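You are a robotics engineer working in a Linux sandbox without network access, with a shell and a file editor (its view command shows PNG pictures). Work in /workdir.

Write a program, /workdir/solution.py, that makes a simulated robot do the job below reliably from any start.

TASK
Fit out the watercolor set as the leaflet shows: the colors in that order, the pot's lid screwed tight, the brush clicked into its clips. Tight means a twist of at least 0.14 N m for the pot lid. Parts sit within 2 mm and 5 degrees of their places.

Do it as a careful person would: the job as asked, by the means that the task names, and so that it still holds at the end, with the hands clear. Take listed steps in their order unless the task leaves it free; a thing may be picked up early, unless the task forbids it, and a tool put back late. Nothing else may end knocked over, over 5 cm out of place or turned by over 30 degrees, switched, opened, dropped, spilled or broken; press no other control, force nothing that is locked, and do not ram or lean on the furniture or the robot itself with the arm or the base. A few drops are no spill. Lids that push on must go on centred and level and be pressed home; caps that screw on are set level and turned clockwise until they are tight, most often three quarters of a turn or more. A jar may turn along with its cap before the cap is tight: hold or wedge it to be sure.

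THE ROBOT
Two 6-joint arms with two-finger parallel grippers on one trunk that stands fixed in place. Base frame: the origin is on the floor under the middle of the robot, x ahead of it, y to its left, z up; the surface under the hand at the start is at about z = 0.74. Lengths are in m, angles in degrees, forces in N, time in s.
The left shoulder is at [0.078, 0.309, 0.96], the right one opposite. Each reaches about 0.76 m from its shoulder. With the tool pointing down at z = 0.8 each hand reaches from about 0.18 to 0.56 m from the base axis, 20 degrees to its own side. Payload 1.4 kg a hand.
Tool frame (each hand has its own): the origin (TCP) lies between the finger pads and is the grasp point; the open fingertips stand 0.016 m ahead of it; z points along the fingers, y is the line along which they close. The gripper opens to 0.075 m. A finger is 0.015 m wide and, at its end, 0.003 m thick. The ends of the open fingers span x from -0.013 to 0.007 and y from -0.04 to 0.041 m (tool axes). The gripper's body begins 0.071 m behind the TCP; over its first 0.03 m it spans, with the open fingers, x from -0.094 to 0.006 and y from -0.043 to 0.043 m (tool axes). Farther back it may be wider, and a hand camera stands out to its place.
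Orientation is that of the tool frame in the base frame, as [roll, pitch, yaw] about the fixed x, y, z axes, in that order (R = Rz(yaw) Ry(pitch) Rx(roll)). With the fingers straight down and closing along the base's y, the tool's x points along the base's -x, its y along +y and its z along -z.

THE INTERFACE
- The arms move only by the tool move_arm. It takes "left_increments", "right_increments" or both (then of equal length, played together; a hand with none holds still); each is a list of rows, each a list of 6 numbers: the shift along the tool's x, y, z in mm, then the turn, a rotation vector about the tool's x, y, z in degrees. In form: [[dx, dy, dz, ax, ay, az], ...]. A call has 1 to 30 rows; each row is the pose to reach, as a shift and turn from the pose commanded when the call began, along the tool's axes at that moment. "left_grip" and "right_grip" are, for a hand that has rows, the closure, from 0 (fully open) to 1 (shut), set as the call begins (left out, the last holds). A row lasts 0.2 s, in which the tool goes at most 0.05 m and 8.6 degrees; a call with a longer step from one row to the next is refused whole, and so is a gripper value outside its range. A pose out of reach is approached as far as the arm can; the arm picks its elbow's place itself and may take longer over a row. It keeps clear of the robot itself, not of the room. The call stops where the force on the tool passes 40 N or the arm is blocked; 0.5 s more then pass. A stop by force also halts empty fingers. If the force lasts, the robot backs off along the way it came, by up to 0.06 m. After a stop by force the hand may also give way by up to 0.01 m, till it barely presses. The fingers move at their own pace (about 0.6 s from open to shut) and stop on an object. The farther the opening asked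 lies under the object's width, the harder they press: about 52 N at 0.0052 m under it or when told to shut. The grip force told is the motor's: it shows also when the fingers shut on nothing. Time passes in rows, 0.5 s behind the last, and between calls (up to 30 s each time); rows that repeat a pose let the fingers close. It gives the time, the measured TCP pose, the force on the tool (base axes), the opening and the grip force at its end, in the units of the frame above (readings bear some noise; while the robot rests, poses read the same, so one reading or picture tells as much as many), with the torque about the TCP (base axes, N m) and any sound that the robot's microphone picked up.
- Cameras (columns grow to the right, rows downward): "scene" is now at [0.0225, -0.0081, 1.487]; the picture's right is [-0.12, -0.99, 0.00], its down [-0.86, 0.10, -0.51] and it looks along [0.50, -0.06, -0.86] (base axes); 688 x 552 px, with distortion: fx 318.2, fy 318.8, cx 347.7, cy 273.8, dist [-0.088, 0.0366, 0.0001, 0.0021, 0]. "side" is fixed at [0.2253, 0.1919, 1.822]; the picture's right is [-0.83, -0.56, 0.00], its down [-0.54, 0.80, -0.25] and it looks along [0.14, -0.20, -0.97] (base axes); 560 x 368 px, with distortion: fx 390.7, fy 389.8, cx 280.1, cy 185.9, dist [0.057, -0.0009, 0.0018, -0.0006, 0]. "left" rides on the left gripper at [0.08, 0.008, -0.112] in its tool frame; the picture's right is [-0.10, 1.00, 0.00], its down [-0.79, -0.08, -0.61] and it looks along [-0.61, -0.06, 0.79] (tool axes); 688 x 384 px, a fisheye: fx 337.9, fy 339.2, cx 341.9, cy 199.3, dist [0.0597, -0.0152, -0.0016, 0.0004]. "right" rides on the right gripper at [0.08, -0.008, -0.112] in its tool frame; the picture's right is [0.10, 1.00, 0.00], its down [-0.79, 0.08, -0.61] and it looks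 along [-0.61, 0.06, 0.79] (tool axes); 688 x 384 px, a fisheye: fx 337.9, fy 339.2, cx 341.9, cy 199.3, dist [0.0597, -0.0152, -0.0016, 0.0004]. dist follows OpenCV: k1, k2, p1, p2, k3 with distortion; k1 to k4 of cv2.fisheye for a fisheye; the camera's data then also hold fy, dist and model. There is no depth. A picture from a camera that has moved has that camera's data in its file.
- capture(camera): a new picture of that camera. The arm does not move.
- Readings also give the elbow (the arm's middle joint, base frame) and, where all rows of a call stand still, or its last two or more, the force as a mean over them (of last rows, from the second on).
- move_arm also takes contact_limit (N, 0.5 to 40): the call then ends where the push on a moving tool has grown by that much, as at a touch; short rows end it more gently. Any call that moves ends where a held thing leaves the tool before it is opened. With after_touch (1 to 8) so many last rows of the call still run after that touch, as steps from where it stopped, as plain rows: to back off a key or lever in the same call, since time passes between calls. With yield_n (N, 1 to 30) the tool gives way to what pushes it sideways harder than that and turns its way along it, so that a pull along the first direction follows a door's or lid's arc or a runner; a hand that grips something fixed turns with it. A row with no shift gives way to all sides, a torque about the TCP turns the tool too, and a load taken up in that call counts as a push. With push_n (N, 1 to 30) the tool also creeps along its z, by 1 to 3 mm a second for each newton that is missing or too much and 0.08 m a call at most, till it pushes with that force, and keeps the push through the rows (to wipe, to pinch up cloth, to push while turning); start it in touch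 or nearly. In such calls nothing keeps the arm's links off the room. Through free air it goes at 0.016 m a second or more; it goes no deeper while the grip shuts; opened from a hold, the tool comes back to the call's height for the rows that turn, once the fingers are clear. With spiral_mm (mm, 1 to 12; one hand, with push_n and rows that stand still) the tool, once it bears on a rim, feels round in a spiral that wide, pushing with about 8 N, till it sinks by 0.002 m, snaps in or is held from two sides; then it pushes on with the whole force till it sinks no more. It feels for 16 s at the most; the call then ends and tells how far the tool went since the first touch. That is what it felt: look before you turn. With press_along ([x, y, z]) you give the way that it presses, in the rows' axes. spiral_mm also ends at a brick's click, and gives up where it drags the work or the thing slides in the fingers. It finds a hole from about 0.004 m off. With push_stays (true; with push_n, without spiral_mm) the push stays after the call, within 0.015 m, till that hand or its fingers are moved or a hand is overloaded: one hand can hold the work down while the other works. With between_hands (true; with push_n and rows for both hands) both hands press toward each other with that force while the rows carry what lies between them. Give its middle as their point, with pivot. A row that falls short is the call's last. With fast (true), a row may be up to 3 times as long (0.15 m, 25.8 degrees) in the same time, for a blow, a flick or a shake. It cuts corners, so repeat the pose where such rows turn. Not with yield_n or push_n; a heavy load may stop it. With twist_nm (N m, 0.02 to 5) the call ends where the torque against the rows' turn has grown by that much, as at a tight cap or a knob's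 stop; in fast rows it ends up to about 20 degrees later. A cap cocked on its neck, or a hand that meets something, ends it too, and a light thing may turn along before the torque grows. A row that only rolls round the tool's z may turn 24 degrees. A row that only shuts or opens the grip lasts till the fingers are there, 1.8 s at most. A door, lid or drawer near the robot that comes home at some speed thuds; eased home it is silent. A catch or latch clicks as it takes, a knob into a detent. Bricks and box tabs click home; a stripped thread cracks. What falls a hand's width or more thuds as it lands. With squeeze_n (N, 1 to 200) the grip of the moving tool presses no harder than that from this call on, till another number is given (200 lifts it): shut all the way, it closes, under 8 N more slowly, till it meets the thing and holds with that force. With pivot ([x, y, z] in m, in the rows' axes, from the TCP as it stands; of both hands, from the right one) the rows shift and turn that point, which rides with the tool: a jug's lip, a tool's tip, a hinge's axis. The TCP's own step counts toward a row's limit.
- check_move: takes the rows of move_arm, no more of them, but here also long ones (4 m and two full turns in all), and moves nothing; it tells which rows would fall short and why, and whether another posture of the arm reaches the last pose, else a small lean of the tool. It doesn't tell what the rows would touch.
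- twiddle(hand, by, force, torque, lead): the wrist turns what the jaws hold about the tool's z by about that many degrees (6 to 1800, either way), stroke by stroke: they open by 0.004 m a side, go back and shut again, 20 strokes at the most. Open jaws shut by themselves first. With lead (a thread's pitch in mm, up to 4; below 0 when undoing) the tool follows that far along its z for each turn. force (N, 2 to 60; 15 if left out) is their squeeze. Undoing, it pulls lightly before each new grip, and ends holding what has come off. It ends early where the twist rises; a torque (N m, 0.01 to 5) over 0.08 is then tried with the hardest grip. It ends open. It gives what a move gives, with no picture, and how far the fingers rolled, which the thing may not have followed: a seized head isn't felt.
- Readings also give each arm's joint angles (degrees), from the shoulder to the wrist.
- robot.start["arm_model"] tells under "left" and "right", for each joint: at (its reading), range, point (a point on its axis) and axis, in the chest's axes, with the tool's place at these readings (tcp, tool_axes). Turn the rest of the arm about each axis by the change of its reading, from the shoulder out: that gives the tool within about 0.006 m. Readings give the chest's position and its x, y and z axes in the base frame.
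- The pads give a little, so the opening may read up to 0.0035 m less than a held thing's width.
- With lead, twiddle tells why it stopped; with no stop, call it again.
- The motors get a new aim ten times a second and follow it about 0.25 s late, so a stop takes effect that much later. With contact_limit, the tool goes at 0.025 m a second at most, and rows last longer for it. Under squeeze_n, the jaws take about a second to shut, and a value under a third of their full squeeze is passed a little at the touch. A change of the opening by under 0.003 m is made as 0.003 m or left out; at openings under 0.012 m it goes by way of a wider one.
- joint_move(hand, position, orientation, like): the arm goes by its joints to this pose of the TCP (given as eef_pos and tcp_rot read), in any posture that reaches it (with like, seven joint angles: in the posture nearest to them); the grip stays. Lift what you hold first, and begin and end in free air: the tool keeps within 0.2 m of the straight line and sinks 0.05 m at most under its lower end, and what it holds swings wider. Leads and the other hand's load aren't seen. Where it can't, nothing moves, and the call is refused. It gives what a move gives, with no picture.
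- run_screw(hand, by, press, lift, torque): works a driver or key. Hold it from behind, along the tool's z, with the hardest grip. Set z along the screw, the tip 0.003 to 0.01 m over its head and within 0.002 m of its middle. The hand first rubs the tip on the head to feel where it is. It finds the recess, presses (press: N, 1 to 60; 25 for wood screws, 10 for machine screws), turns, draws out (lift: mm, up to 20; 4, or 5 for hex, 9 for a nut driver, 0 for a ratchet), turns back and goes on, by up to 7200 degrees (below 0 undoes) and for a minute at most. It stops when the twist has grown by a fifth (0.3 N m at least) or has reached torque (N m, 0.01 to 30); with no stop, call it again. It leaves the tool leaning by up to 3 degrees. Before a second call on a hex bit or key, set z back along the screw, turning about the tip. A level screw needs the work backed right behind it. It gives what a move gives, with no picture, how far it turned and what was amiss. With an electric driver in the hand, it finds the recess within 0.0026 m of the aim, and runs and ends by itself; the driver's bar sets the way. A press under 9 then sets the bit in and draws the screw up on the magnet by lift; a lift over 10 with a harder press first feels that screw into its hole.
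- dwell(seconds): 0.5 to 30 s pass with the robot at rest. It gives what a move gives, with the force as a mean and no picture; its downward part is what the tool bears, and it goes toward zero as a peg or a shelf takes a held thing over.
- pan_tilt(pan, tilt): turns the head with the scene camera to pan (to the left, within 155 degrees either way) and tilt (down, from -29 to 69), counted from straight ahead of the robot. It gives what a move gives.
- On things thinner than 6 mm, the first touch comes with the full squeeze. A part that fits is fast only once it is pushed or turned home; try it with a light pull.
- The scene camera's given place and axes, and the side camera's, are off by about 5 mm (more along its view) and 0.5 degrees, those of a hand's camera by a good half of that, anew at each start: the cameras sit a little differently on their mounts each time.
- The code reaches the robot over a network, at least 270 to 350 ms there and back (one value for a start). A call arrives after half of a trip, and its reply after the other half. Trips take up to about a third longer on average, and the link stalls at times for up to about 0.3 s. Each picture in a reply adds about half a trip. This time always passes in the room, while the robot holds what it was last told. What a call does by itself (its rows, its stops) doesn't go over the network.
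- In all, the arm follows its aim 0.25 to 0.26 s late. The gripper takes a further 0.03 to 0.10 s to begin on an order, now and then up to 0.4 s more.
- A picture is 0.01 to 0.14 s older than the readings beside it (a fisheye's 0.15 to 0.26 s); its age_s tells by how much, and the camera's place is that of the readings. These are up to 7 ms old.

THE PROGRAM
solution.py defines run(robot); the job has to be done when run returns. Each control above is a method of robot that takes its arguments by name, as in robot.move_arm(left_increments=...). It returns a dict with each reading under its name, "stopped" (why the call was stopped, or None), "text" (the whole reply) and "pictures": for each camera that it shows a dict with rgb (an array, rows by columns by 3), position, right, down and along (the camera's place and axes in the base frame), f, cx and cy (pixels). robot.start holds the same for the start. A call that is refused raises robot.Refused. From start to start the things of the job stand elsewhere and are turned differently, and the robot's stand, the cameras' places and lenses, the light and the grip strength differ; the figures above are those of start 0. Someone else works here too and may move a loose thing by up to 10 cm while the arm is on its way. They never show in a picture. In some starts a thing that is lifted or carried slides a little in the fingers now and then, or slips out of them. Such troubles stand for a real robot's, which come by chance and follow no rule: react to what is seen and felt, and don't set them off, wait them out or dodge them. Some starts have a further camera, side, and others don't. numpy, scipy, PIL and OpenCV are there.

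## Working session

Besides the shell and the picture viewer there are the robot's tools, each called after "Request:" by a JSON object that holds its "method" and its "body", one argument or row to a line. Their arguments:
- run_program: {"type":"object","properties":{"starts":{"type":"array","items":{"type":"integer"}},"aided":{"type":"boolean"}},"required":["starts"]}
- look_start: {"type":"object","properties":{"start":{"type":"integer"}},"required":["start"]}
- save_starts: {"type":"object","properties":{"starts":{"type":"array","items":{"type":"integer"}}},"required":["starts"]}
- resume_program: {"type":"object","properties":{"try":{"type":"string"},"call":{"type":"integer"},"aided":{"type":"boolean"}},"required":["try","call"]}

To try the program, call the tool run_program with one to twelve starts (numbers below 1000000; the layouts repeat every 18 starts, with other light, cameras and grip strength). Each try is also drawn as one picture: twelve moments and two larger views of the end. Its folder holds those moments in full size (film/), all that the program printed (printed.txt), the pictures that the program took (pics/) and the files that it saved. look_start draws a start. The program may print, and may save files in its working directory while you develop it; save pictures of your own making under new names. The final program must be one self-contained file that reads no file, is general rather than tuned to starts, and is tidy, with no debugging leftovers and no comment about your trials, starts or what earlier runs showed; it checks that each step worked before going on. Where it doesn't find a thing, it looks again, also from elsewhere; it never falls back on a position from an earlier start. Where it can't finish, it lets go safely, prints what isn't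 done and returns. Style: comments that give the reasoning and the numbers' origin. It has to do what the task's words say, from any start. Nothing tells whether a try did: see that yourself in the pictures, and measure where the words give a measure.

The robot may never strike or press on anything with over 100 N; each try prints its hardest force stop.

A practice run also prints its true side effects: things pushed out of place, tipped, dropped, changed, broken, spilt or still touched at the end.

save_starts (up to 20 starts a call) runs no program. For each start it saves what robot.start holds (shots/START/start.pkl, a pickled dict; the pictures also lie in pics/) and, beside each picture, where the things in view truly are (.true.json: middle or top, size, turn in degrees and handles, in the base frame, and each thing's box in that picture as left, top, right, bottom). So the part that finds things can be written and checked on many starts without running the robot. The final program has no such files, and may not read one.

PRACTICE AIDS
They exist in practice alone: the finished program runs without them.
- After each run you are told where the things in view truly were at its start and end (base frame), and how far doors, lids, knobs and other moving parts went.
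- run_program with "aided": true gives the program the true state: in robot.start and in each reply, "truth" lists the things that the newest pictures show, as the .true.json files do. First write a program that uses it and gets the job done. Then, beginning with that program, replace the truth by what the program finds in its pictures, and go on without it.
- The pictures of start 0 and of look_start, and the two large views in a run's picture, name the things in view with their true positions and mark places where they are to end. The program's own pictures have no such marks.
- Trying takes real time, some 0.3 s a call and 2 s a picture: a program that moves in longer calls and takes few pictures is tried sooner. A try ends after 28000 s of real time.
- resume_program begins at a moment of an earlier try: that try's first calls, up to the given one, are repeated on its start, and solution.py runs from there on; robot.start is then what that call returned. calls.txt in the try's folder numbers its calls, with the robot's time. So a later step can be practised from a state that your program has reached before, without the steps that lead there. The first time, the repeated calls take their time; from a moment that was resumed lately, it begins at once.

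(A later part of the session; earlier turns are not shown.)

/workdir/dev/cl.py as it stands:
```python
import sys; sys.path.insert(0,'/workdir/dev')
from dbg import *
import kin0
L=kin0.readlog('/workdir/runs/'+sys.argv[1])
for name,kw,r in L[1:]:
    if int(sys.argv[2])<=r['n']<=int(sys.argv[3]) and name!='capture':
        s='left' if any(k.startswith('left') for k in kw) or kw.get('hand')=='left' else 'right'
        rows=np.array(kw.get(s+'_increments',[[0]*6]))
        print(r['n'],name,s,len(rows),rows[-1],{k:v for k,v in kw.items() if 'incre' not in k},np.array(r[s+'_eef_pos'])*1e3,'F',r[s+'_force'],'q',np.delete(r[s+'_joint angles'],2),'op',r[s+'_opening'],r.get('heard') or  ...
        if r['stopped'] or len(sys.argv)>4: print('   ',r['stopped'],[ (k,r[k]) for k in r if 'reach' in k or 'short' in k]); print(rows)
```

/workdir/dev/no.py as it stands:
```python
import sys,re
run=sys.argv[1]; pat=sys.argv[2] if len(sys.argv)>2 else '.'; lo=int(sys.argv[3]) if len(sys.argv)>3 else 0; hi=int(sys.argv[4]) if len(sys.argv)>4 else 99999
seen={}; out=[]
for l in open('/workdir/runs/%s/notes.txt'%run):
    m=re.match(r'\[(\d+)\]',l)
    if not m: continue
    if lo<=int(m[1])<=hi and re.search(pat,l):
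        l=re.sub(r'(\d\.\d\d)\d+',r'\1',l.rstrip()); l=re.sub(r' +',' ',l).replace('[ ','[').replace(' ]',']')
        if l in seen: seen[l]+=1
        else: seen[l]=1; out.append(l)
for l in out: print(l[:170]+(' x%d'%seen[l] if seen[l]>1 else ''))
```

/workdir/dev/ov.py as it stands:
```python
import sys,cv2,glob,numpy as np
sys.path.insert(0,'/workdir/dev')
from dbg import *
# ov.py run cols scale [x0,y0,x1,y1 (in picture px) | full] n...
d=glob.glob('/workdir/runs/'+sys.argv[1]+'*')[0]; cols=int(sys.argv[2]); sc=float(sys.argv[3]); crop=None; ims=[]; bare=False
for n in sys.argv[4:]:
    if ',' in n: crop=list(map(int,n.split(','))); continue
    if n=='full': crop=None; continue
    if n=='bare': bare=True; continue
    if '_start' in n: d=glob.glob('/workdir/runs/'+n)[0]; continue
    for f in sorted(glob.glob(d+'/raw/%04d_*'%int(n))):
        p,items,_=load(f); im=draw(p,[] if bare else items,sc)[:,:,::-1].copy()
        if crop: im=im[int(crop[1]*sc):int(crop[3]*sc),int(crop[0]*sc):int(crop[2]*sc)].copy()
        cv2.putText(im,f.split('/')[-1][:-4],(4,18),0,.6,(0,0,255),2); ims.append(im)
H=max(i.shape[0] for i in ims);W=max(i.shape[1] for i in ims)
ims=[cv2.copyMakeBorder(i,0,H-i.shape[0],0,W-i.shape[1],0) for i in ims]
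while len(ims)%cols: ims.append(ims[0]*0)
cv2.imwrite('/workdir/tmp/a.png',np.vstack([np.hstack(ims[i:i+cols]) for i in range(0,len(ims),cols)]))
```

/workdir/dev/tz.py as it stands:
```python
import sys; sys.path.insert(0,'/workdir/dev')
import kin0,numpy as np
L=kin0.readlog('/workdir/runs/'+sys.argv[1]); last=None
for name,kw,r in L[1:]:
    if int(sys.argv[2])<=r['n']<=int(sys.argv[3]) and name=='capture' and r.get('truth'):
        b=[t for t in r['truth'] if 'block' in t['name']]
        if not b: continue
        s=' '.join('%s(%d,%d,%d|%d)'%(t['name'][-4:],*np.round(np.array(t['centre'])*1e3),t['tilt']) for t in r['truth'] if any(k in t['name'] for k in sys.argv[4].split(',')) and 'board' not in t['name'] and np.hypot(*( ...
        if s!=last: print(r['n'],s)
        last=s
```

```bash
cd /workdir && cat src/p9_hands.py src/p7b_plan.py
```

```text
# ----------------------------------------------------------------------------
# Handling the parts
# ----------------------------------------------------------------------------

STANDOFF = 0.085    # from this far back the second hand comes to a part that the first holds


class Hands(Bench):
    def inspect(self, part, arm, hand, opening, leeway=1):
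        """Brings the hand to a pose over the part, and returns the part's pose as it shows from there and
        from beside. If it isn't about where it was thought to be, the caller's plan is void."""
        terrain, pictures = self.terrain(), []
        for view in (self.beside(arm, hand, part, opening, terrain), hand):
            self.travel(arm, view, terrain, opening=opening)
            pictures.append(arm.look())
        ground, screens = self.terrain(part), self.screens(part) + [(self.block, BLOCK.solids[0])]

        def fit_near(T):
            return part.levelled(part.refine(T[None], pictures, screens=screens), pictures, ground, screens=screens)

        fit = fit_near(part.T)
        if fit.merit < 0.55:
            found = part.search(part.centre, pictures, ground, screens=screens)
            fit = max(fit, part.levelled(found, pictures, ground, screens=screens), key=lambda f: f.merit)
        fit = max([fit] + [fit_near(fit.T @ flip) for flip in part.flips], key=lambda f: f.support)
        T = part.squared(part.spun_like(fit.T, part.T))
        moved = to_twist(shift(-part.middle) @ inv(part.T) @ T @ shift(part.middle))
        note("inspect", part.name, "merit %.2f %.2f" % (fit.merit, fit.last_support), moved / sigmas(1, 1),
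             "foot %.1f" % (apply(T, part.corners)[:, 2].min() / MM))
        show("aside", pictures[0], (part.shape, fit.T, screens))
        show("over", pictures[1], (part.shape, fit.T, screens))
        if fit.merit < 0.36 or fit.last_support < 0.38 or part.mistaken(fit.T, pictures):
            part.missed()
            raise Trouble("the %s isn't where it was" % part.name)
        part.lies(T, ground)
        if np.linalg.norm(moved[:3]) > leeway * 10 * MM or np.linalg.norm(moved[3:]) > leeway * rad(12):
            raise Trouble("the %s lies otherwise than was thought" % part.name)
        return T

    def in_hand(self, move):
        """Looks how the part sits in the fingers. Returns the picture and whether the part shows in it."""
        part, arm = move.part, move.arm
        picture = arm.look()
        fit = part.between_pads(arm.hand, move.held, picture)
        note("in hand %.2f %.2f" % (fit.merit, fit.support), to_twist(inv(arm.hand) @ fit.T @ inv(move.held)) / sigmas(1, 1))
        show("held", picture, (part.shape, fit.T))
        shown = fit.support > 0.33 and abs(arm.opening - move.grasp.width + MM) < 3.5 * MM
        if shown:
            move.held = part.spun_like(inv(arm.hand) @ fit.T, move.held)
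        return picture, shown

    def take(self, move):
        """Picks a part up, and grips it anew if the fingers have come too deep or not deep enough."""
        part, arm, grasp = move.part, move.arm, move.grasp
        spin, way = inv(part.T) @ move.start, approach(move.start @ grasp.hand)
        over = shift(way * (grasp.bite + 0.022)) @ move.start @ grasp.hand
        hand = self.inspect(part, arm, over, grasp.wide) @ spin @ grasp.hand
        for _ in range(3):
            arm.settle(hand, way, min(2.5 * MM, (grasp.wide - grasp.width) / 3), 1.5 * MM)
            arm.grip(0.0, squeeze_n=part.squeeze)
            note("closed %.1f of %.0f" % (arm.opening / MM, grasp.width / MM), to_twist(inv(hand) @ arm.hand) / sigmas(1, 1))
            if abs(arm.opening - grasp.width + MM) > 3.5 * MM:
                break
            # The pads square the part up and centre it; only its place between them is as the hand came to it.
            move.held = from_twist(to_twist(inv(arm.hand) @ hand) * (1, 0, 1, 0, 1, 0)) @ inv(grasp.hand)
            if not self.in_hand(move)[1]:
                break
            hand = arm.hand @ move.held @ grasp.hand
            miss = apply(arm.hand, (0, 0, 0.012)) - apply(hand, (0, 0, 0.012))
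            note("bite off %.1f" % (-miss @ way / MM), miss / MM)
            if -max(2.5 * MM, grasp.bite / 4) < miss @ way < max(3.5 * MM, grasp.bite / 4) and np.linalg.norm(miss) < 7 * MM:
                self.load, part.T = move, None
                return arm.lift(0.015, way)
            arm.grip(grasp.wide)
        arm.grip(grasp.wide)
        arm.lift(grasp.bite + 0.022, way)
        raise Trouble("the fingers don't get hold of the %s" % part.name)

    def carry(self, move, T, straight=False):
        """Brings the held part to a pose. Returns a picture from there."""
        if straight:
            move.arm.glide(T @ inv(move.held))
        else:
            self.travel(move.arm, T @ inv(move.held), self.terrain())
        picture, shown = self.in_hand(move)
        if not shown:
            raise Trouble("the %s doesn't sit in the fingers" % move.part.name)
        return picture

    def block_under(self, move, picture):
        """The block's pose in a picture with the held part before it."""
        T = move.arm.hand @ move.held
        return self.sight(picture, self.screens() + [(T, solid) for solid in move.part.shape.solids])

    def let_go(self, move):
        arm = move.arm
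        move.part.lies(arm.hand @ move.held, self.terrain())
        arm.grip(move.grasp.loose)
        self.load = None
        arm.lift(move.grasp.bite + 0.022, approach(arm.hand))

    def lay(self, move):
        """Sets the held part down on the table, 4 mm deeper than that is thought to be."""
        arm = move.arm
        self.travel(arm, raised(move.end, 0.02) @ inv(move.held), self.terrain())
        self.in_hand(move)
        arm.glide(raised(move.end, -4 * MM) @ inv(move.held), step=3 * MM)
        move.part.stops += 1
        self.let_go(move)

    def put_aside(self, move):
        """Sets the held part down on a free spot nearby: flat if the arm can, else tilted as it is held."""
        part, arm, terrain, grasp = move.part, move.arm, self.terrain(), copy(move.grasp)
        grasp.hand = inv(move.held)
        for ways in (part.resting, spun(pose((arm.hand @ move.held)[:3, :3])[None], 30)):
            places = free_places(part, ways, terrain, self.top, 400)
            costs = efforts([arm], part, [grasp], places, terrain, True)[0, 0]
            costs += 5 * np.linalg.norm((places - arm.hand)[:, None, :3, 3], axis=-1)
            costs += 5 * (np.abs(places[:, None, 2, 2] - part.resting[0, 2, 2]) > 0.5)
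            costs += part.setbacks * self.chance.random((len(places), 1))
            if np.isfinite(costs).any():
                i, k = np.unravel_index(costs.argmin(), costs.shape)
                move.end = places[i] @ part.symmetries[k]
                return self.lay(move)
        raise Trouble("there is no room for the %s" % part.name)

    def snatch(self, part):
        """Moves a cake or a rack that no regular grasp reaches to a better place. Returns whether there is a way to."""
        opening = 0.022 if part.shape is RACK else 0.05
        ways = [(*snatching(arm, part, opening, self.terrain(part)), arm) for arm in self.arms]
        cost, hand, arm = min(ways, key=lambda way: way[0])
        if np.isinf(cost):
            return False
        planned = part.centre
        T = self.inspect(part, arm, raised(hand, 0.035), opening)
        hand = shift(apply(T, part.middle) - planned) @ hand
        arm.settle(hand, UP, 3 * MM, 2 * MM)
        arm.grip(0.0, squeeze_n=part.squeeze)
        note("snatch", arm.name, cost, arm.opening, np.degrees(arm.q))
        if arm.opening < 2.5 * MM:      # a rack's wall reads 4 mm
            arm.grip(opening)
            arm.lift(0.035)
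            raise Trouble("the fingers don't get hold of the %s" % part.name)
        # The pads have turned it square and centred it. Their opening tells which of a cake's sides they hold.
        held, rack = inv(arm.hand) @ T, part.shape is RACK
        axis = held[:3, 0 if rack else np.abs(np.ptp(part.corners, axis=0) - arm.opening).argmin()]
        middles = apply(held, part.middle + grid(WALLS if rack else [0], [0], [0]) * MM)
        pinched = middles[np.abs(middles[:, 1]).argmin()]
        held = shift(0, -pinched[1], 0) @ about(pinched, aligning(axis * np.sign(axis[1]), (0, 1, 0))) @ held
        move = Transfer(part, arm, Grasp(inv(held), arm.opening / MM, 11, (7, 6), 0), T, None, False, cost)
        self.load, part.T = move, None
        arm.lift(0.02)
        self.put_aside(move)
        return True

    def drag(self, part):
        """Draws a part that no grasp reaches nearer, with the shut fingertips pressed on it."""
        terrain = self.terrain(part)
        levers = np.outer(CELLS if part.shape is RACK else [0], part.T[:3, 0]) * MM
        ways, costs = pulls(self.arms, part, terrain, self.top)
        options = [(*drawing(arm, part, lever, ways, costs, terrain), arm) for arm in self.arms for lever in levers]
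        cost, hand, way, arm = min(options, key=lambda option: option[0])
        if np.isinf(cost):
            part.missed()
            raise Trouble("the %s is out of reach" % part.name)
        planned, height = part.centre, np.ptp(apply(part.T, part.corners)[:, 2])
        T = self.inspect(part, arm, raised(hand, height + 0.02), 0.0)
        hand = shift(apply(T, part.middle) - planned) @ raised(hand, height - 7 * MM)
        note("drag", arm.name, way / MM, np.degrees(arm.joints_for(hand)))
        arm.settle(raised(hand, 7 * MM), UP, 3 * MM, 3 * MM)
        arm.press([hand], 4)
        arm.press([shift(share * (way + PULL_SLACK * unit(way))) @ hand for share in np.linspace(0.05, 1, 8)], 4)
        note("pulled", (arm.hand - hand)[:3, 3] / MM, arm.reply[arm.name + "_force"])
        part.lies(shift(way) @ T, terrain)
        part.last_seen = part.centre - way / 2
        arm.lift(0.035)
        self.inspect(part, arm, arm.hand, 0.0, leeway=np.inf)

    def withdraw(self, arm):
        """Takes the arm that has lent a hand back to its rest."""
        arm.grip(0.075)
        arm.lift(STANDOFF, -arm.hand[:3, 2])
        arm.swing(route(arm, self.rest_pose(arm), self.unexplored()))
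        arm.restart(arm.q)
        self.helper = None

    def recover(self):
        """Makes ready for a new attempt: the hands empty and clear, their aims and the block's place known."""
        arm, move = self.busy, self.load
        if self.helper is not None:
            self.withdraw(self.helper)
        if move is not None and arm.opening < move.grasp.width - 5 * MM:
            move.part.last_seen, self.load = arm.hand[:3, 3], None
        if arm is not None and arm.astray:
            if self.load is None and arm.opening > 5 * MM:
                arm.send([arm.aim], arm.opening + 8 * MM)
            arm.lift(0.035)
            arm.restart(arm.q)
        if self.block_lost:
            self.find_block()
        if self.load is not None:
            self.put_aside(move)
# ----------------------------------------------------------------------------
# Choosing the arm, the grasp and the way
# ----------------------------------------------------------------------------

def approach(hand):
    """The way in which a hand comes to a part: from above, square to the line on which it closes."""
    return unit(UP - hand[..., :3, 1] * hand[..., 2, 1, None])


def effort(arm, hands, opening, terrain, give=0.0):
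    """How awkward each of many poses of the hand is, with these fingers; infinite if it can't be had.
    The fingertips may dip into the terrain by `give`."""
    cost = np.full(len(hands), np.inf)
    able = np.flatnonzero((hands[:, 2, 2] < -0.45) & (np.abs(hands[:, 2, 1]) < 0.65))
    room = np.min([arm.kin.room(arm.joints_for(shifts(approach(hands[able]) * height) @ hands[able]))
                   for height in (0, 0.04)], 0)
    able, room = able[room > 2], room[room > 2]
    hands = hands[able]
    tips, body = hand_points(opening, arm.side)
    lifted = raised(hands, give)
    free = (terrain.clearance(lifted, tips, 2 * MM) > 0.5 * MM) & (terrain.clearance(hands, body, 4 * MM) > 3 * MM)
    free &= clear_of_robot(hands, body) > 0.01
    cramped = 2.0 * (terrain.clearance(hands, body, 14 * MM) < 10 * MM)
    cramped += terrain.clearance(lifted, tips, 6 * MM) < 0.5 * MM
    # The camera sees the fingertips' surroundings best from steeply above.
    grazing = angle_between(hands[:, :3, :3] @ (arm.lens[:3, 3] - (0, 0, 0.012)), UP)
    awkward = ((np.maximum(grazing - 30, 0) / 30) ** 2 + (angle_between(hands[:, :3, 2], -UP) / 45) ** 2
               + (hands[:, 2, 1] / 0.3) ** 2 + (np.maximum(15 - room, 0) / 8) ** 2 + cramped)
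    cost[able[free]] = awkward[free]
    return cost


def efforts(arms, part, grasps, poses, terrain, placing):
    """The effort for each arm, grasp, pose of the part and symmetry. On the block the fingertips come
    within 2 mm of the rims, which is less than a part's height is known to."""
    looks = (poses[:, None] @ part.symmetries).reshape(-1, 4, 4)
    give = 2 * MM if placing else 4 * MM * (terrain.under(apply(poses[0], part.middle), 0) > TABLE + 0.012)
    costs = [[effort(arm, looks @ grasp.hand, grasp.loose if placing else grasp.wide, terrain, give)
              for grasp in grasps] for arm in arms]
    return np.reshape(costs, (len(arms), len(grasps), len(poses), -1))


class Transfer:
    """An arm takes a part, which lies at `start` as the grasp sees it, and sets it down at `end`.
    `last` tells whether that is the goal; `held` is the part's pose in the hand's frame."""

    def __init__(self, part, arm, grasp, start, end, last, cost):
        self.part, self.arm, self.grasp, self.start, self.end = part, arm, grasp, start, end
        self.last, self.cost = last, cost
        self.held = inv(grasp.hand)


def first_transfer(arms, part, grasps, stops, goal, terrain, fitting=0):
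    """The first transfer on the cheapest way from where the part lies to the goal, with up to three of
    the stops on the way for a new grasp. None if there is no way. Fitting a part in wants an easy
    posture most, taking it less, and setting it down on the table least. `fitting` is what the way into
    the goal costs for each arm, grasp and symmetry."""
    starts, ends = np.concatenate([part.T[None], stops]), np.concatenate([stops, goal[None]])
    taking = 0.6 * efforts(arms, part, grasps, starts, terrain, False)
    placing = efforts(arms, part, grasps, ends, terrain, True)
    placing[:, :, -1] = np.maximum(placing[:, :, -1], fitting)
    placing += np.reshape([grasp.cost for grasp in grasps], (-1, 1, 1))
    placing[:, :, :-1] *= 0.3
    # Each setback shuffles the costs more, so that what has failed isn't tried over and over.
    chance = np.random.default_rng(part.setbacks)
    taking += part.setbacks * chance.random((len(arms), len(grasps), 1, 1))
    placing[:, :, -1:] += part.setbacks * chance.random((len(arms), len(grasps), 1, 1))
    to_go = np.r_[np.full(len(stops), np.inf), 0]
    for _ in range(3):
        onward = (placing.min(-1) + to_go).min(-1)
        to_go[:-1] = 2.5 + part.stops + (taking[:, :, 1:].min(-1) + onward[..., None]).min((0, 1))
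    total = taking[:, :, :1].min(-1) + placing.min(-1) + to_go
    a, g, k = np.unravel_index(total.argmin(), total.shape)
    if np.isinf(total.min()):
        return None
    return Transfer(part, arms[a], grasps[g], part.T @ part.symmetries[taking[a, g, 0].argmin()],
                    ends[k] @ part.symmetries[placing[a, g, k].argmin()], k == len(stops), total.min())


def footprint(part):
    """Points that fill the part's bounding box, about 8 mm apart."""
    low, high = part.corners.min(0), part.corners.max(0)
    return grid(*[np.linspace(a, b, int((b - a) / (8 * MM)) + 2) for a, b in zip(low, high)])


def free_places(part, ways, terrain, top, count):
    """Up to count poses in which the part lies in one of the ways on a flat, free spot of the table or
    of a board, 15 mm from anything else and from any edge. Those near the table's middle go first."""
    ways = ways @ shift(-part.middle)
    ways = shifts(-apply(ways, part.corners)[..., 2].min(1)[:, None] * UP) @ ways
    spots = grid(np.arange(0.24, 0.62, 0.025), np.arange(-0.35, 0.36, 0.025), [0])
    poses = (shifts(spots)[:, None] @ ways).reshape(-1, 4, 4)
    upturned = Terrain(-terrain.heights * top)
    high = -least(lambda points: -terrain.under(points, 15 * MM), poses, footprint(part))
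    low = least(lambda points: -upturned.under(points, 15 * MM), poses, footprint(part))
    poses = (shifts(high[:, None] * UP) @ poses)[(high - low < MM) & (high < TABLE + 0.01)]
    far = np.linalg.norm(poses[:, :2, 3] - (0.38, 0), axis=1) + np.random.default_rng(0).uniform(0, 0.3, len(poses))
    return poses[np.argsort(far)[:count]]


PULL_SLACK = 0.015      # a drawn part falls this far short: the joints give and the fingertips have play


def hands_over(arm, spots, yaw, pitch, roll):
    """Poses of the hand, turned so from facing the spots, with the lowest fingertip's middle at each spot."""
    hands = hand_pose((0, 0, 0), heading(spots.mean(0) - arm.kin.foot) + yaw, pitch, roll)
    tips = apply(hands, hand_points(0, arm.side)[0])
    hands[:, :3, 3] = spots - tips[np.arange(len(hands)), tips[..., 2].argmin(1)]
    return hands


def snatching(arm, part, opening, terrain):
    """The cost and the pose of the easiest pinch that is not square to the part, so that the pads have to
    turn it. A cake is pinched as a whole, a rack by a wall between its cells."""
    outward, rack = unit((part.centre - arm.kin.foot) * (1, 1, 0)), part.shape is RACK
    wall, short, yaw, pitch, roll = grid(WALLS if rack else [0], (0, 4, 8), np.arange(-30, 31, 10),
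                                         np.arange(54, -1, -3), np.arange(-90, 91, 15)).T
    spots = part.centre + (np.outer(wall, part.T[:3, 0]) - np.outer(short, outward) + rack * 5 * UP) * MM
    hands = hands_over(arm, spots, yaw, pitch, roll)
    tips, body = hand_points(opening, arm.side)
    depth = np.minimum(terrain.clearance(hands, tips, 2 * MM), terrain.clearance(hands, body, 4 * MM)) - 3 * MM
    hands[:, 2, 3] -= np.minimum(depth, 4 * MM)
    room, askew = arm.kin.room(arm.joints_for(hands)), rack * np.abs(hands[:, :3, 1] @ part.T[:3, 1])
    able = (room > -2) & (depth > (2 if rack else -2) * MM)
    if rack:        # both fingertips have to come down inside the cells
        able &= (short + CELLS[2] * askew < 8) & (np.abs(hands[:, 2, 1]) < 0.1)
    costs = (np.maximum(12 - room, 0) / 4 + short / 3 + np.abs(wall) / 25 + 3 * askew
             - np.minimum(depth / MM, 4) / 2 + (hands[:, 2, 1] / 0.15) ** 2)
    costs[~able] = np.inf
    return costs.min(), hands[costs.argmin()]


def pulls(arms, part, terrain, top):
    """The straight, free ways that bring a part where it can be grasped, or at least nearer to an arm, and
    what each costs. Within 0.6 m of an arm's foot, more nearness is no gain."""
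    def remoteness(points):
        return np.maximum(np.min([np.linalg.norm((points - arm.kin.foot)[..., :2], axis=-1) for arm in arms], 0), 0.6)

    bearing, length = grid(np.arange(0, 360, 7.5), (0.02, 0.035, 0.05, 0.07, 0.1, 0.14, 0.18, 0.23)).T
    ways = rz(bearing)[:, :3, 0] * length[:, None]
    edge, foot = Terrain(np.where(top, terrain.heights, 1)), apply(part.T, part.corners)[:, 2].min()
    high = [-least(lambda points: -edge.under(points, 4 * MM), shifts(share * ways) @ part.T, footprint(part))
            for share in np.linspace(0.15, 1, 7)]
    taking = efforts(arms, part, part.grasps, shifts(ways) @ part.T, terrain, False).min((0, 1, 3))
    gain = remoteness(part.centre) - remoteness(part.centre + ways)
    good = (np.max(high, 0) < foot + 4 * MM) & (np.isfinite(taking) | (gain > 6 * MM))
    return ways[good], (0.04 * length - gain + np.minimum(taking, 20) * 2 * MM)[good]


def drawing(arm, part, lever, ways, costs, terrain):
    """The cheapest of the pulls that an arm can make with its shut fingertips on the part, at a lever from its
    middle: the cost, the hand's pose and the way. Rolled on its side, the hand leans farther than for any grasp."""
    # The fingertips may slip off, so the hand must clear everything with them down on the table.
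    spot = np.r_[(part.centre + lever)[:2], apply(part.T, part.corners)[:, 2].min() + 3 * MM]
    hands = hands_over(arm, spot[None], *grid(np.arange(-30, 31, 10), np.arange(20, 69, 3), np.arange(-105, 106, 15)).T)
    tips, body = hand_points(0, arm.side)
    hands = hands[(arm.kin.room(arm.joints_for(hands)) > 0) & (terrain.clearance(hands, body, 4 * MM) > 3 * MM)]
    # Drawn off its middle the part turns, and all the more if it is pushed from behind.
    costs = costs + 0.2 * (np.linalg.norm(lever) - unit(ways) @ lever)
    for i in np.argsort(costs) if len(hands) else []:
        steps = shifts(np.linspace(0, 1, 6)[:, None] * (ways[i] + PULL_SLACK * unit(ways[i])))
        room = np.minimum(arm.kin.room(arm.joints_for(hands)), arm.kin.room(arm.joints_for(steps[-1] @ hands)))
        clear = np.min([terrain.clearance(step @ hands, body, 4 * MM) for step in steps], 0) - 3 * MM
        free = np.min([terrain.clearance(step @ hands, tips, 2 * MM) for step in steps], 0) > 0
        ease = np.minimum(room, clear / MM) * free
        if ease.max() > 0:
            return costs[i], hands[ease.argmax()], ways[i]
    return np.inf, None, None
```

```bash
cd /workdir && python dev/no.py 039_start204 '.' 330 450 | cut -c1-200 | head -70; ls runs/039_start204/ck* | tail -30 | xargs -n1 basename | tr '\n' ' '; ls runs/039_start204/raw | awk -F_ '$1>385 && $1<440' | tr '\n' ' '
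```

```text
[333] inspect blue cake merit 0.83 0.77 [-1. 1. 0.3 0. -0. 0.8] foot 740.3
[334] settle [0. 0.5 1.9]
[335] settle [0.7 0.5 0.2]
[337] closed 29.2 of 30 [0.8 -0.6 1.3 0. -0. -0.5]
[338] in hand 0.80 0.70 [-0.5 -0. -0.4 -0.2 0.1 0.3]
[338] bite off 1.8 [-1.3 -0. -1.8]
[339] costs [99. 99. 1.1 1.7 102.6 102.6 4. 4.1]
[339] insert (-1, 1) 1
[341] in hand 0.81 0.72 [-0.2 -0. 0. -0.1 0.6 0.2]
[341] sight 0.80/305 [0.7 -0.2 -0.6 0.4 -0.1 -0.1]
[343] level [-0.9 0.8 2.2 -0.4 -0.1 -0.] [-2.9, -0.4, 3.5]
[344] in hand 0.78 0.67 [-0.4 -0.1 0. 0. 0.2 0.]
[344] sight 0.81/239 [0.7 0.2 -0.3 0.6 -0.2 -0.]
[344] set [-0.5 0.5 1.9] tilt 1
[344] TRUE blue cake [-0.6 0.7 1.6] tilt 1 yaw -1.0 [0.76, 0.77]
[349] sight 0.70/376 [0.9 0.8 0.6 -0.5 -0.2 -0.2]
[351] sight 0.76/340 [0.6 0.5 0.5 0.1 -0.1 -0.2]
[351] JUDGE blue cake seated 0.79/0.71 wrong 2 0.59 free 0.84/0.80 [0.6 -0.3 0.7 -1.9 -2.2 -0.9] [0.2 -0.1 0.4 0. -0.1 -0.5]
[351] TRUE blue cake [-0.6 0.7 0.6] tilt 0 yaw -1.0 [0.76, 0.77]
[351] JUDGE purple cake seated 0.80/0.69 wrong 2 0.53 free 0.79/0.67 [0.2 0.1 0.4 0.4 -3.4 0.2] [-0. 0.1 0.3 0.1 0. 0.4]
[351] TRUE purple cake [-0. 0.7 0.5] tilt 0 yaw -1.0 [0.76, 0.77]
[351] MARK green cake real 951 clock 756.4
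[351] PLAN green cake left w 30 lean 15 36 cost 2.8 last
[358] inspect green cake merit 0.84 0.83 [-1.6 1.5 0.2 6.4 12.5 0.7] foot 741.1
[358] TROUBLE the green cake lies otherwise than was thought
[358] PLAN green cake left w 30 lean 1 36 cost 3.5 last
[362] inspect green cake merit 0.84 0.84 [-0. -0.6 0.1 -0.1 0.7 -0.3] foot 741.1
[363] settle [0.2 -0.1 -0.1]
[365] closed 29.0 of 30 [-0.1 0. -0.1 0.1 -0.2 0.5]
[366] in hand 0.84 0.81 [0. 0.1 -0.2 0.2 -0.5 -0.3]
[366] bite off 0.1 [0.1 0. -0.1]
[367] costs [1.5 99. 5. 5. 5.1 102.6 7.7 7.7]
[367] insert (1, 1) 1
[370] in hand 0.76 0.78 [0.1 0. -0. 0. -0.5 -0.1]
[370] sight 0.70/303 [0.3 1. 0.8 -0.1 -0.2 -0.2]
[372] level [5.6 -1.1 5.8 -0.8 -0.8 0.1] [2.5, -1.2, 0.3]
[373] in hand 0.74 0.63 [-0. -0.1 -0.1 -0. -0.1 -0.1]
[373] sight 0.59/270 [0. 0.7 0.6 -0.2 -0.3 0.2]
[373] set [5.7 -0.7 6.1] tilt 1
[373] TRUE green cake [8.8 -1.6 5.6] tilt 3 yaw 0.0 [0.76, 0.78]
[374] insert (-1, 1) 1
[376] in hand 0.71 0.66 [0.1 0.1 0. -0.1 -0.1 0.]
[376] sight 0.63/233 [-0.3 0.7 1. -0. -0. -0.1]
[378] level [-2.9 1.2 0.5 -0.4 -0.2 0.1] [-6.3, 6.1, 2.5]
[379] in hand 0.60 0.60 [1.1 -0.1 -0. 0. -4.1 -0.]
[379] sight 0.62/288 [-0.1 1.7 0.5 -0.3 -0.1 -0.1]
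[379] set [-2.9 -0. 0.8] tilt 4
[379] TRUE green cake [-0.4 0.4 0.6] tilt 2 yaw 0.0 [0.76, 0.77]
[384] sight 0.67/281 [-0. 1.1 1. -0.2 -0.2 -0.2]
[387] sight 0.62/295 [-0.1 0.1 0.7 -0.5 0. -0.1]
[387] JUDGE green cake seated 0.75/0.75 wrong 1 0.54 free 0.76/0.77 [-0.3 0.4 -0.1 -0.3 -1.2 0.4] [-0.5 0.6 -0. -0.1 -0.1 0.7]
[387] TRUE green cake [-0.4 0.4 0.6] tilt 0 yaw 0.0 [0.76, 0.77]
[387] JUDGE blue cake seated 0.77/0.70 wrong 5 0.49 free 0.79/0.75 [-0.1 0.7 -0.1 -0.5 -2.2 1.4] [-0.8 0.6 -0.2 -0.2 -0.1 0.4]
[387] TRUE blue cake [-0.7 0.8 0.2] tilt 0 yaw -1.0 [0.76, 0.77]
[387] MARK brown cake real 1050 clock 835.6
[387] PLAN brown cake left w 30 lean 10 10 cost 10.3 [336.5 18.9 749.5]
[392] inspect brown cake merit 0.66 0.87 [-2.1 -1.1 0.2 -0.5 -0. 0.] foot 742.1
[393] settle [2.1 -0.1 -0.3]
[395] closed 29.2 of 30 [-0.1 -2.2 -0.1 -0. 0.2 0.]
[396] in hand 0.66 0.83 [0.3 0.1 0.1 -0.2 -0.4 0.2]
[396] bite off -0.1 [0.2 0.2 0.1]
[400] in hand 0.68 0.80 [0. 0.1 0.1 -0.1 -0.2 0.]
[404] PLAN brown cake left w 30 lean 38 52 cost 6.5 last
[409] inspect brown cake merit 0.62 0.66 [-0. -1.6 0. -0.1 -0. -0.] foot 741.4
[410] settle [0.9 -0.9 5.7]
[411] settle [0.7 -0.2 5.2]
[412] settle [0.1 1.3 5.6]
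[413] settle [0.7 0.3 5.4]
[415] closed 29.0 of 30 [3.5 -0.4 -4.9 -0.2 0.4 -0.4]
[416] in hand 0.53 0.67 [0.3 0.1 0.1 -0.1 -0. 0.1]
ck_0080.pkl ck_0103.pkl ck_0125.pkl ck_0147.pkl ck_0168.pkl ck_0192.pkl ck_0283.pkl ck_0306.pkl ck_0351.pkl ck_0387.pkl ck_0885.pkl 0387_judge0.pkl 0387_judge1.pkl 0392_aside.pkl 0392_over.pkl 0396_held.pkl 0400_held.pkl 0409_aside.pkl 0409_over.pkl 0416_held.pkl 0425_held.pkl 0434_held.pkl 
```

```bash
cd /workdir && cat src/p6_arm.py; cat src/p3b_grasps.py
```

```text
# ----------------------------------------------------------------------------
# An arm: where it truly is, and how to get it somewhere in spite of soft joints
# ----------------------------------------------------------------------------

class Arm:
    """Poses given to an arm are true poses of the hand (the frame of its fingers) in the base frame.
    q is what the joints read, aim what they were last told."""

    # Measured on the joints, in degrees: how far they trail their aim through friction, how far the
    # link trails the motor through play, and how far it bends for each N m of its own weight.
    FRICTION = rad([0.2, 0.85, 0.5, 0.55, 0.55, 0.42])
    PLAY = rad([0.15, 0.03, 0, 0, 0.06, 0.04])
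    BENDING = rad([0, 0, 0, 0.5, 0.7, 0])
    # The joints' stiffness in N m a radian: the force readings over how far the joints trail.
    STIFFNESS = np.array([80, 80, 80, 20, 10, 10])
    # How far off the arm's foot, its joints' zeros and the fingers' seat may be.
    DOUBT = np.r_[sigmas((15, 10, 4), (0.3, 0.4, 1.0)), rad([0.5, 0.4, 0.5, 2.5, 2.5, 2.5]), sigmas((0.6, 0.5, 1.2), 0.15)]
    # Under its own weight the whole arm leans back and the shoulder gives.
    USUAL = np.r_[0, 0, -2 * MM, rad([0, -0.7, 0]), rad([0, 0.7, 0, 0, 0, 0]), -1.4 * MM, 0, -1.8 * MM, 0, 0, 0]

    def __init__(self, robot, name):
        self.robot, self.name, self.side = robot, name, SIDE[name]
        self.kin = Kinematics(robot.start["arm_model"][name], np.array(robot.start["chest position"]))
        # The camera's pose in the hand's frame, as the robot's data give it until the fingers are seen.
        u, _, v = np.linalg.svd([[-0.0977 * self.side, -0.787, -0.6092],
                                 [0.9952, -0.0772 * self.side, -0.0599 * self.side], [0, -0.6121, 0.7907]])
        self.lens = pose(u @ v, (0.08, 0.008 * self.side, -0.1123))
        self.errors = self.USUAL
        self.way = np.zeros(6)      # the direction in which each joint last moved
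        self.q = None
        self.snapped = False        # whether a snap has been heard
        self.note(robot.start)
        self.aim = self.q
        self.lag = np.array([self.FRICTION, self.FRICTION])     # as last seen, turning back and forth
        self.run = np.zeros(6)      # how far each joint has been driven since it last turned round
        self.green = np.zeros(3)    # the table's tones in its camera
        self.picture = None
        self.astray = False         # after a stop the robot picks an aim of its own

    # -- where the hand is

    def note(self, reply):
        R = Rotation.from_euler("xyz", reply[self.name + "_tcp_rot"], degrees=True).as_matrix()
        q = self.kin.inverse(pose(R, reply[self.name + "_eef_pos"]))
        if np.isnan(q).any():
            q = rad(np.delete(reply[self.name + "_joint angles"], 2))
        if self.q is not None:
            self.way = np.clip(self.way + (q - self.q) / rad(0.15), -1, 1)
        self.q, self.opening, self.clock = q, reply[self.name + "_opening"], reply["clock"]
        self.snapped |= any(sound in str(reply.get("heard")) for sound in ("snap", "click"))

    def flex(self, q, way, errors):
        """What the links' true angles have over the readings."""
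        frames = self.kin.frames(q)
        weight = apply(frames[-1], (-0.044, 0, -0.1))        # the gripper's kilogram
        torque = np.zeros(np.shape(q))
        for joint, axis in ((3, 1), (4, 2)):
            lever = weight - frames[joint][..., :3, 3] + 0.4 * (frames[4] - frames[joint])[..., :3, 3]
            torque[..., joint] = (np.cross(lever, -9.81 * UP) * frames[joint][..., :3, axis]).sum(-1)
        return errors[6:12] - self.PLAY * way + self.BENDING * torque * self.kin.sign

    def hand_at(self, q, way=0, errors=None):
        errors = self.errors if errors is None else errors
        foot = about(self.kin.foot, from_twist(errors[:6]))
        return foot @ self.kin.forward(q + self.flex(q, way, errors)) @ from_twist(errors[12:])

    @property
    def hand(self):
        return self.hand_at(self.q, self.way)

    def joints_for(self, hand):
        """The readings at which the hand is at a pose (or at each of many); NaN if out of reach."""
        foot = about(self.kin.foot, from_twist(self.errors[:6]))
        links = self.kin.inverse(inv(foot) @ hand @ inv(from_twist(self.errors[12:])))
        return links - self.flex(links - self.errors[6:12], 0, self.errors)

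    def calibrate(self, sightings):
        """Fits the errors to (readings, ways, camera's pose, its covariance) from several postures.
        Returns what is left of each, in standard deviations."""
        q, way, seen, spread = (np.array(column) for column in zip(*sightings))
        whiten = np.linalg.cholesky(inv(2 * spread + np.diag(sigmas(0.45, 0.1) ** 2)))

        def left_over(x):
            twists = [to_twist(T) for T in inv(seen) @ self.hand_at(q, way, self.USUAL + x * self.DOUBT) @ self.lens]
            return np.einsum("nij,ni->nj", whiten, twists)

        x = least_squares(lambda x: np.r_[left_over(x).ravel(), x], np.zeros(18), loss="soft_l1", f_scale=2).x
        self.errors = self.USUAL + x * self.DOUBT
        return np.sqrt((left_over(x) ** 2).mean(1))

    def look(self):
        """A picture from the hand's camera. It is up to 0.26 s old, so the arm must have come to rest."""
        self.picture = Picture(self.robot.capture(camera=self.name)["pictures"][self.name])
        self.picture.T, self.picture.green = self.hand @ self.lens, self.green
        self.picture.border[292:, 150:540] = 1
        return self.view(self.opening)

    def view(self, opening):
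        """The last picture, with the fingers reckoned at an opening."""
        picture = copy(self.picture)
        picture.robot = [(inv(self.lens) @ shift(0, side * opening / 2, 0), solid)
                         for side, solids in FINGER_SOLIDS.items() for solid in solids]
        return picture

    # -- moving

    def paced(self, aims):
        """The aims, with more between them wherever a step is too long for a row. Near the stretched elbow
        the hand trails the readings by up to 45 mm, and for a second, unless shoulder and elbow turn slowly."""
        rows = [self.aim]
        for aim in aims:
            step = to_twist(inv(self.kin.forward(rows[-1])) @ self.kin.forward(aim))
            limit = np.interp(min(aim[2], rows[-1][2]), rad([30, 45, 60]), rad([1.6, 4, 8]))
            count = max(np.linalg.norm(step[:3]) / 0.045, np.linalg.norm(step[3:]) / rad(8),
                        np.abs(aim - rows[-1])[1:3].max() / limit)
            rows += list(np.linspace(rows[-1], aim, int(count) + 2)[1:])
        stretched = np.min(rows, 0)[2] < rad(48) and np.ptp(rows, axis=0).max() > rad(2)
        return np.array(rows[1:] + rows[-1:] * (3 if stretched else 0))

    def send(self, aims, opening=None, **options):
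        """Plays joint aims as rows. Rows count from the last aim, so that is tracked here."""
        aims = self.paced(aims)
        for part in np.array_split(aims, (len(aims) - 1) // 20 + 1):
            steps = inv(self.kin.forward(self.aim)) @ self.kin.forward(part)
            options[self.name + "_increments"] = [(to_twist(T) / sigmas(1, 1)).tolist() for T in steps]
            if opening is not None:
                options[self.name + "_grip"] = float(np.clip(1 - opening / 0.075, 0, 1))
            try:
                reply = self.robot.move_arm(**options)
            except self.robot.Refused as refusal:
                raise Trouble(str(refusal)) from None
            self.aim = part[-1]
            self.note(reply)
            self.reply = reply  # DEV
            if reply["stopped"] or any("out of reach" in key for key in reply):
                note(self.name, "stopped:", reply["stopped"], [key for key in reply if "out of reach" in key])
                self.aim, self.astray = self.q, True
                raise Trouble("the %s arm was stopped: %s" % (self.name, reply["stopped"] or "out of reach"))
        return reply

    def rows(self, aims, pace=1.0):
        """Fills a path of joint aims out to rows of at most pace times 35 mm and 7 degrees, of the
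        tool or of any joint, which start and end gently."""
        corners = np.vstack([self.aim, aims])
        places = np.linspace(0, len(corners) - 1, 12 * len(corners))
        fine = np.stack([np.interp(places, np.arange(len(corners)), column) for column in corners.T], 1)
        T = self.kin.forward(fine)
        steps = np.array([to_twist(step) for step in inv(T[:-1]) @ T[1:]])
        turns = np.maximum(np.linalg.norm(steps[:, 3:], axis=1), np.abs(np.diff(fine, axis=0)).max(1))
        effort = np.maximum(np.linalg.norm(steps[:, :3], axis=1) / 0.035, turns / rad(7))
        effort = np.r_[0, np.cumsum(np.maximum(effort, 1e-6))] / pace
        count = int(np.ceil(effort[-1] + 1.5))
        speed = np.minimum(1, 0.35 * np.minimum(np.arange(1, count + 1), np.arange(count, 0, -1)))
        speed = speed if speed.sum() >= effort[-1] else np.r_[speed[:count // 2], 1, speed[count // 2:]]
        marks = np.cumsum(speed) / speed.sum() * effort[-1]
        return np.stack([np.interp(marks, effort, column) for column in fine.T], 1)

    def leads(self, path):
        """Aims that bring the joints along a path: each runs ahead by its friction."""
        aims, last, lead = [], self.q, self.aim - self.q
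        self.run = np.zeros(6)
        for q in path:
            gap = np.where(np.abs(q - last) > rad(0.07), q - last, 0)
            self.run = np.where(gap * self.run < 0, 0, self.run) + gap
            lead = np.where(gap > 0, self.lag[1], np.where(gap < 0, -self.lag[0], lead))
            last = last + gap
            aims.append(last + lead)
        return np.array(aims)

    def learn(self, trust):
        """Notes, after a move through free air, how far the joints that had a run-up trail their aim."""
        for row, way in enumerate((-1, 1)):
            trail = np.clip(way * (self.aim - self.q), -self.FRICTION, 2.5 * self.FRICTION)
            self.lag[row] += trust * (way * self.run > rad(0.5)) * (trail - self.lag[row])

    def swing(self, path, **options):
        """Along a path of joint angles, through free air."""
        rows = self.rows(self.leads(path))
        self.send(np.vstack([rows, rows[-1]]), **options)
        self.learn(0.35)

    def press(self, poses, force):
        """Through the poses, bearing down with a force: the aim lies beyond by what the joints give."""
        path = self.joints_for(np.array(poses))
        aims = [q + self.kin.jacobian(q).T @ np.r_[-force * UP, 0, 0, 0] / self.STIFFNESS for q in path]
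        self.send(self.rows(aims, 0.5))

    def follow(self, path):
        """Row by row along a path of the links' angles, which trail the motors' by the play."""
        ways = [self.way]
        for gap in np.diff(np.vstack([self.q - self.PLAY * self.way, path]), axis=0):
            ways.append(np.where(np.abs(gap) > rad(0.03), np.sign(gap), ways[-1]))
        aims = self.leads(path + self.PLAY * ways[1:])
        self.send(np.vstack([aims, aims[-1]]))

    def glide(self, *poses, step=6 * MM):
        """In straight lines through the poses, by about a step to a row."""
        line = [self.hand]
        for target in poses:
            twist = to_twist(inv(line[-1]) @ target)
            count = int(np.hypot(np.linalg.norm(twist[:3]), 0.05 * np.linalg.norm(twist[3:])) / step) + 1
            line += list(line[-1] @ from_twist(np.arange(1, count + 1)[:, None] / count * twist))
        path = self.joints_for(np.array(line[1:]))
        if self.kin.room(path).min() < min(-5, self.kin.room(self.q) - 1):
            raise Trouble("that is out of the %s arm's reach" % self.name)
        self.follow(path)

    def lift(self, height, way=UP):
        """Draws the hand off, which must always be possible: at the end of a joint it leans as it goes."""
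        goal, ends = shift(way * height) @ self.hand, (self.kin.low, self.kin.high)
        q = least_squares(lambda q: to_twist(inv(goal) @ self.hand_at(q)) / sigmas(1, 1),
                          np.clip(self.q, *ends), bounds=ends).x
        self.follow(np.linspace(self.q, q, int(height / (4 * MM)) + 2)[1:])

    def settle(self, target, way, sideways, lengthways):
        """Comes to a pose from the direction `way`. The joints stick and then jump by half a degree, so a
        miss can't be made up from rest: the hand backs off and comes again, knowing how they trail."""
        for _ in range(4):
            self.glide(shift(way * 0.014) @ target, target, step=5 * MM)
            self.learn(0.9)
            miss = (self.hand - target)[:3, 3]
            note("settle", miss / MM)
            if np.linalg.norm(miss - way * (miss @ way)) < sideways and abs(miss @ way) < lengthways:
                break

    def grip(self, opening, **options):
        """Moves the fingers. Their jolt would set off a joint that still strains toward its aim, so
        first the aim is taken back to the middle of the band in which friction holds the joints."""
        self.send([self.q + (self.lag[1] - self.lag[0]) / 2])
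        self.send([self.aim], opening, **options)

    def restart(self, q):
        """Goes to a posture by the robot's own joint move, which makes the aim known for certain."""
        T = self.kin.forward(q)
        angles = Rotation.from_matrix(T[:3, :3]).as_euler("xyz", degrees=True)
        try:
            self.note(self.robot.joint_move(hand=self.name, position=T[:3, 3].tolist(), orientation=angles.tolist()))
            self.aim = q
        except self.robot.Refused:
            pass                    # nothing has moved, and the aim is as it was
        self.astray = False
class Grasp:
    """A way to hold a part: the hand's pose in the part's frame, the width between the pads, how far
    down the part they reach, how far the fingers open to each side to take it and to let go (all mm),
    and how much less it is liked than the best."""

    def __init__(self, hand, width, bite, slack, cost):
        self.hand, self.width, self.bite, self.cost = hand, width * MM, bite * MM, cost
        self.wide, self.loose = (width + 2 * np.array(slack)) * MM


def pinches(top, face, width, bite, slack=(7, 4), cost=0.0):
    """Grasps that close along the y of the frame `face` and reach bite under the point top of the part
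    (mm), with the hand leaning about that y by any angle at which it clears a flat table."""
    x, z = grid(np.arange(-30, 7.1, 0.5), np.arange(-16, 15.9, 0.45)).T
    pad = np.c_[x, 0 * x, z][x >= np.interp(-z, -FINGER[:, 0], FINGER[:, 1])]
    grasps = []
    for lean in (-30, -20, -10, 0, 8, 16, 24, 30, 36, 41, 45, 49, 52):
        R = ry(-lean) @ DOWN
        points = apply(R, pad)
        lowest = points[:, 2].min()
        middle = points[points[:, 2] < lowest + min(bite, 10), 0].mean()
        hand = shift(np.array(top) * MM) @ face @ shift(-middle * MM, 0, (-bite - lowest) * MM) @ R
        grasps.append(Grasp(hand, width, bite, slack, cost))
    return grasps


def by_flank_or_foot(height):
    """Grasps for a pot that has fallen over."""
    flanks = [pinches((19 * side, 0, height), ry(90 * side), 38, 26, cost=1) for side in (-1, 1)]
    return flanks[0] + flanks[1] + pinches((0, 0, 0), ry(180), 38, 26, cost=2)


# The bites leave the fingertips about 2 mm over the rim of the hollow that the part goes into.
# Cakes in a rack are 6 mm apart, so fingers that go between them bite less and hardly open.
CAKE_GRASPS = (pinches((0, 0, 14), rz(0), 30, 7.5) + pinches((0, 0, 14), rz(90), 19, 6.5, (7, 1), 2.5)
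               + pinches((0, 0, 14), rz(90), 19, 6.5, (2, 1), 4)
               # A cake that has tipped over is taken by whichever face is on top.
               + [grasp for top, face, widths in (((9.5, 0, 7), ry(90), (30, 14)), ((-9.5, 0, 7), ry(-90), (30, 14)),
                                                  ((0, 15, 7), rz(90) @ ry(90), (19, 14)),
                                                  ((0, -15, 7), rz(90) @ ry(-90), (19, 14)), ((0, 0, 0), ry(180), (30, 19)))
                  for width, spin in zip(widths, (0, 90)) for grasp in pinches(top, face @ rz(spin), width, 11, cost=4)])
# A rack is taken across its width, or from inside its end cells.
RACK_GRASPS = ([grasp for x in (0, -20, 20, -40, 40) for grasp in pinches((x, 0, 13), rz(0), 38, 6.5, cost=abs(x) / 15)]
               + pinches((0, 0, 13), rz(90), 53.4, 4.8, (6, 3), 3))
POT_GRASPS = pinches((0, 0, 46), rz(0), 38, 26, (9, 4)) + by_flank_or_foot(25)
LID_GRASPS = pinches((0, 0, 13), rz(0), 43, 10)
TURNING_GRASPS = pinches((0, 0, 13), rz(0), 43, 12, (9, 9))
JAR_TOP_GRASPS = pinches((0, 0, LID_DOWN + 13), rz(0), 43, 13)
JAR_GRASPS = JAR_TOP_GRASPS + by_flank_or_foot(18)
# The wrists can't bend far enough for the hands to face each other, so for tightening the lid's hand leans.
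JAR_LEANING_GRASPS = [grasp for grasp in JAR_TOP_GRASPS if angle_between(grasp.hand[:3, 2], -UP) > 29]
DISH_GRASPS = pinches((0, 0, 19), rz(0), 48, 11)
# The brush is taken between its rests, which is also between the clips.
BRUSH_GRASPS = [grasp for side in (-1, 1) for grasp in pinches((5 * side, 0, 5), ry(90 * side), 10, 8.5)]
```

```bash
cd /workdir && python dev/ov.py 039_start204 2 0.9 409 416 425; python dev/cl.py 039_start204 404 420 | cut -c1-220; python dev/tz.py 039_start204 409 417 cake 0.3 | cut -c1-200 | head -20
```

```text
404 move_arm left 10 [  6.3   0.9 -40.9  -0.5  -0.2  -0.2] {} [342.3  37.5 797.5] F [0.5, -1.0, -2.3] q [ 52.   44.1  88.6  53.6  97.4 -65. ] op 0.0382 
405 move_arm left 16 [-31.1   2.  -18.3  24.6 -14.4 -89.9] {'left_grip': 0.41333333333333333} [329.1   5.9 823.7] F [-4.1, 2.9, 0.2] q [39.2 48.6 74.9 61.1 72.9 12.6] op 0.0442 
406 move_arm left 16 [-91.8  -0.7  -4.9  22.   16.6 -85.4] {'left_grip': 0.41333333333333333} [414.9 -38.5 820.3] F [0.2, -1.1, 0.7] q [26.9 60.2 66.7 56.6 49.5 88.8] op 0.0442 
408 move_arm left 10 [-53.4  90.7  -4.    0.2  -0.8   1.3] {'left_grip': 0.41333333333333333} [349.9  40.9 792.7] F [-0.4, -0.1, 1.3] q [ 20.7  47.4 100.1  41.2  50.4  80.5] op 0.0442 
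410 move_arm left 8 [-18.9  -7.3  18.9   0.9  -0.1   0.5] {} [353.6  41.8 768.8] F [-2.6, 0.7, 4.6] q [20.5 51.4 99.5 37.5 50.4 80.2] op 0.0444 
411 move_arm left 6 [-3.2  0.4  4.1 -0.2  0.  -1.4] {} [353.5  42.3 768.5] F [-7.2, 2.0, 9.8] q [20.3 51.5 99.5 37.8 50.3 80.9] op 0.0437 
412 move_arm left 6 [-1.9  2.   2.4 -0.2  0.   1.1] {} [352.8  43.8 769.1] F [-7.6, 3.0, 10.0] q [20.1 51.6 99.3 38.4 50.1 79.9] op 0.0437 
413 move_arm left 6 [ 3.5  0.4  3.6 -0.5 -0.1 -0.7] {} [352.2  41.4 768.6] F [-6.9, 3.1, 9.1] q [20.6 51.6 99.1 38.4 50.3 80.6] op 0.0437 
414 move_arm left 1 [  8.7   1.5 -11.8  -0.2   0.6  -0. ] {} [352.2  41.2 769.8] F [2.5, -0.4, 1.6] q [20.5 51.5 99.1 38.6 50.2 80.6] op 0.0439 
415 move_arm left 1 [-0.  0.  0. -0.  0. -0.] {'squeeze_n': 30, 'left_grip': 1.0} [352.1  41.  769.6] F [-2.3, 0.3, 2.7] q [20.5 51.6 99.2 38.4 50.  80.6] op 0.029 
417 move_arm left 1 [ 1.  -0.  -0.5  0.1  0.3  0. ] {} [352.5  41.2 769.7] F [-1.6, 0.2, 1.9] q [20.4 51.6 99.2 38.4 50.  80.5] op 0.029 
418 move_arm left 1 [ 0.  0. -0.  0.  0.  0.] {'left_grip': 0.41333333333333333} [352.6  41.3 769.8] F [-1.1, 0.4, 2.0] q [20.4 51.5 99.2 38.4 50.  80.5] op 0.0439 
419 move_arm left 6 [-9.1 -1.5 12.8 -0.3 -1.  -0.2] {} [349.4  39.9 768.2] F [-7.1, 2.7, 10.1] q [20.9 51.2 99.9 37.7 50.5 81.3] op 0.0435 
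420 move_arm left 6 [-4.4 -0.5 -3.8  0.6  0.   0.6] {} [354.6  41.3 767.6] F [-4.6, 1.0, 10.2] q [20.5 51.7 98.9 38.  50.6 80.6] op 0.0442 
409 cake(447,0,768|0) cake(472,-3,768|0) cake(496,-6,768|0) cake(521,-8,768|0) cake(439,-60,768|0) cake(464,-62,768|0) cake(489,-65,768|0) cake(342,28,749|90)
416 cake(447,0,768|0) cake(472,-3,768|0) cake(496,-6,768|0) cake(521,-8,768|0) cake(439,-60,768|0) cake(464,-62,768|0) cake(489,-65,768|0) cake(343,27,750|90)
```

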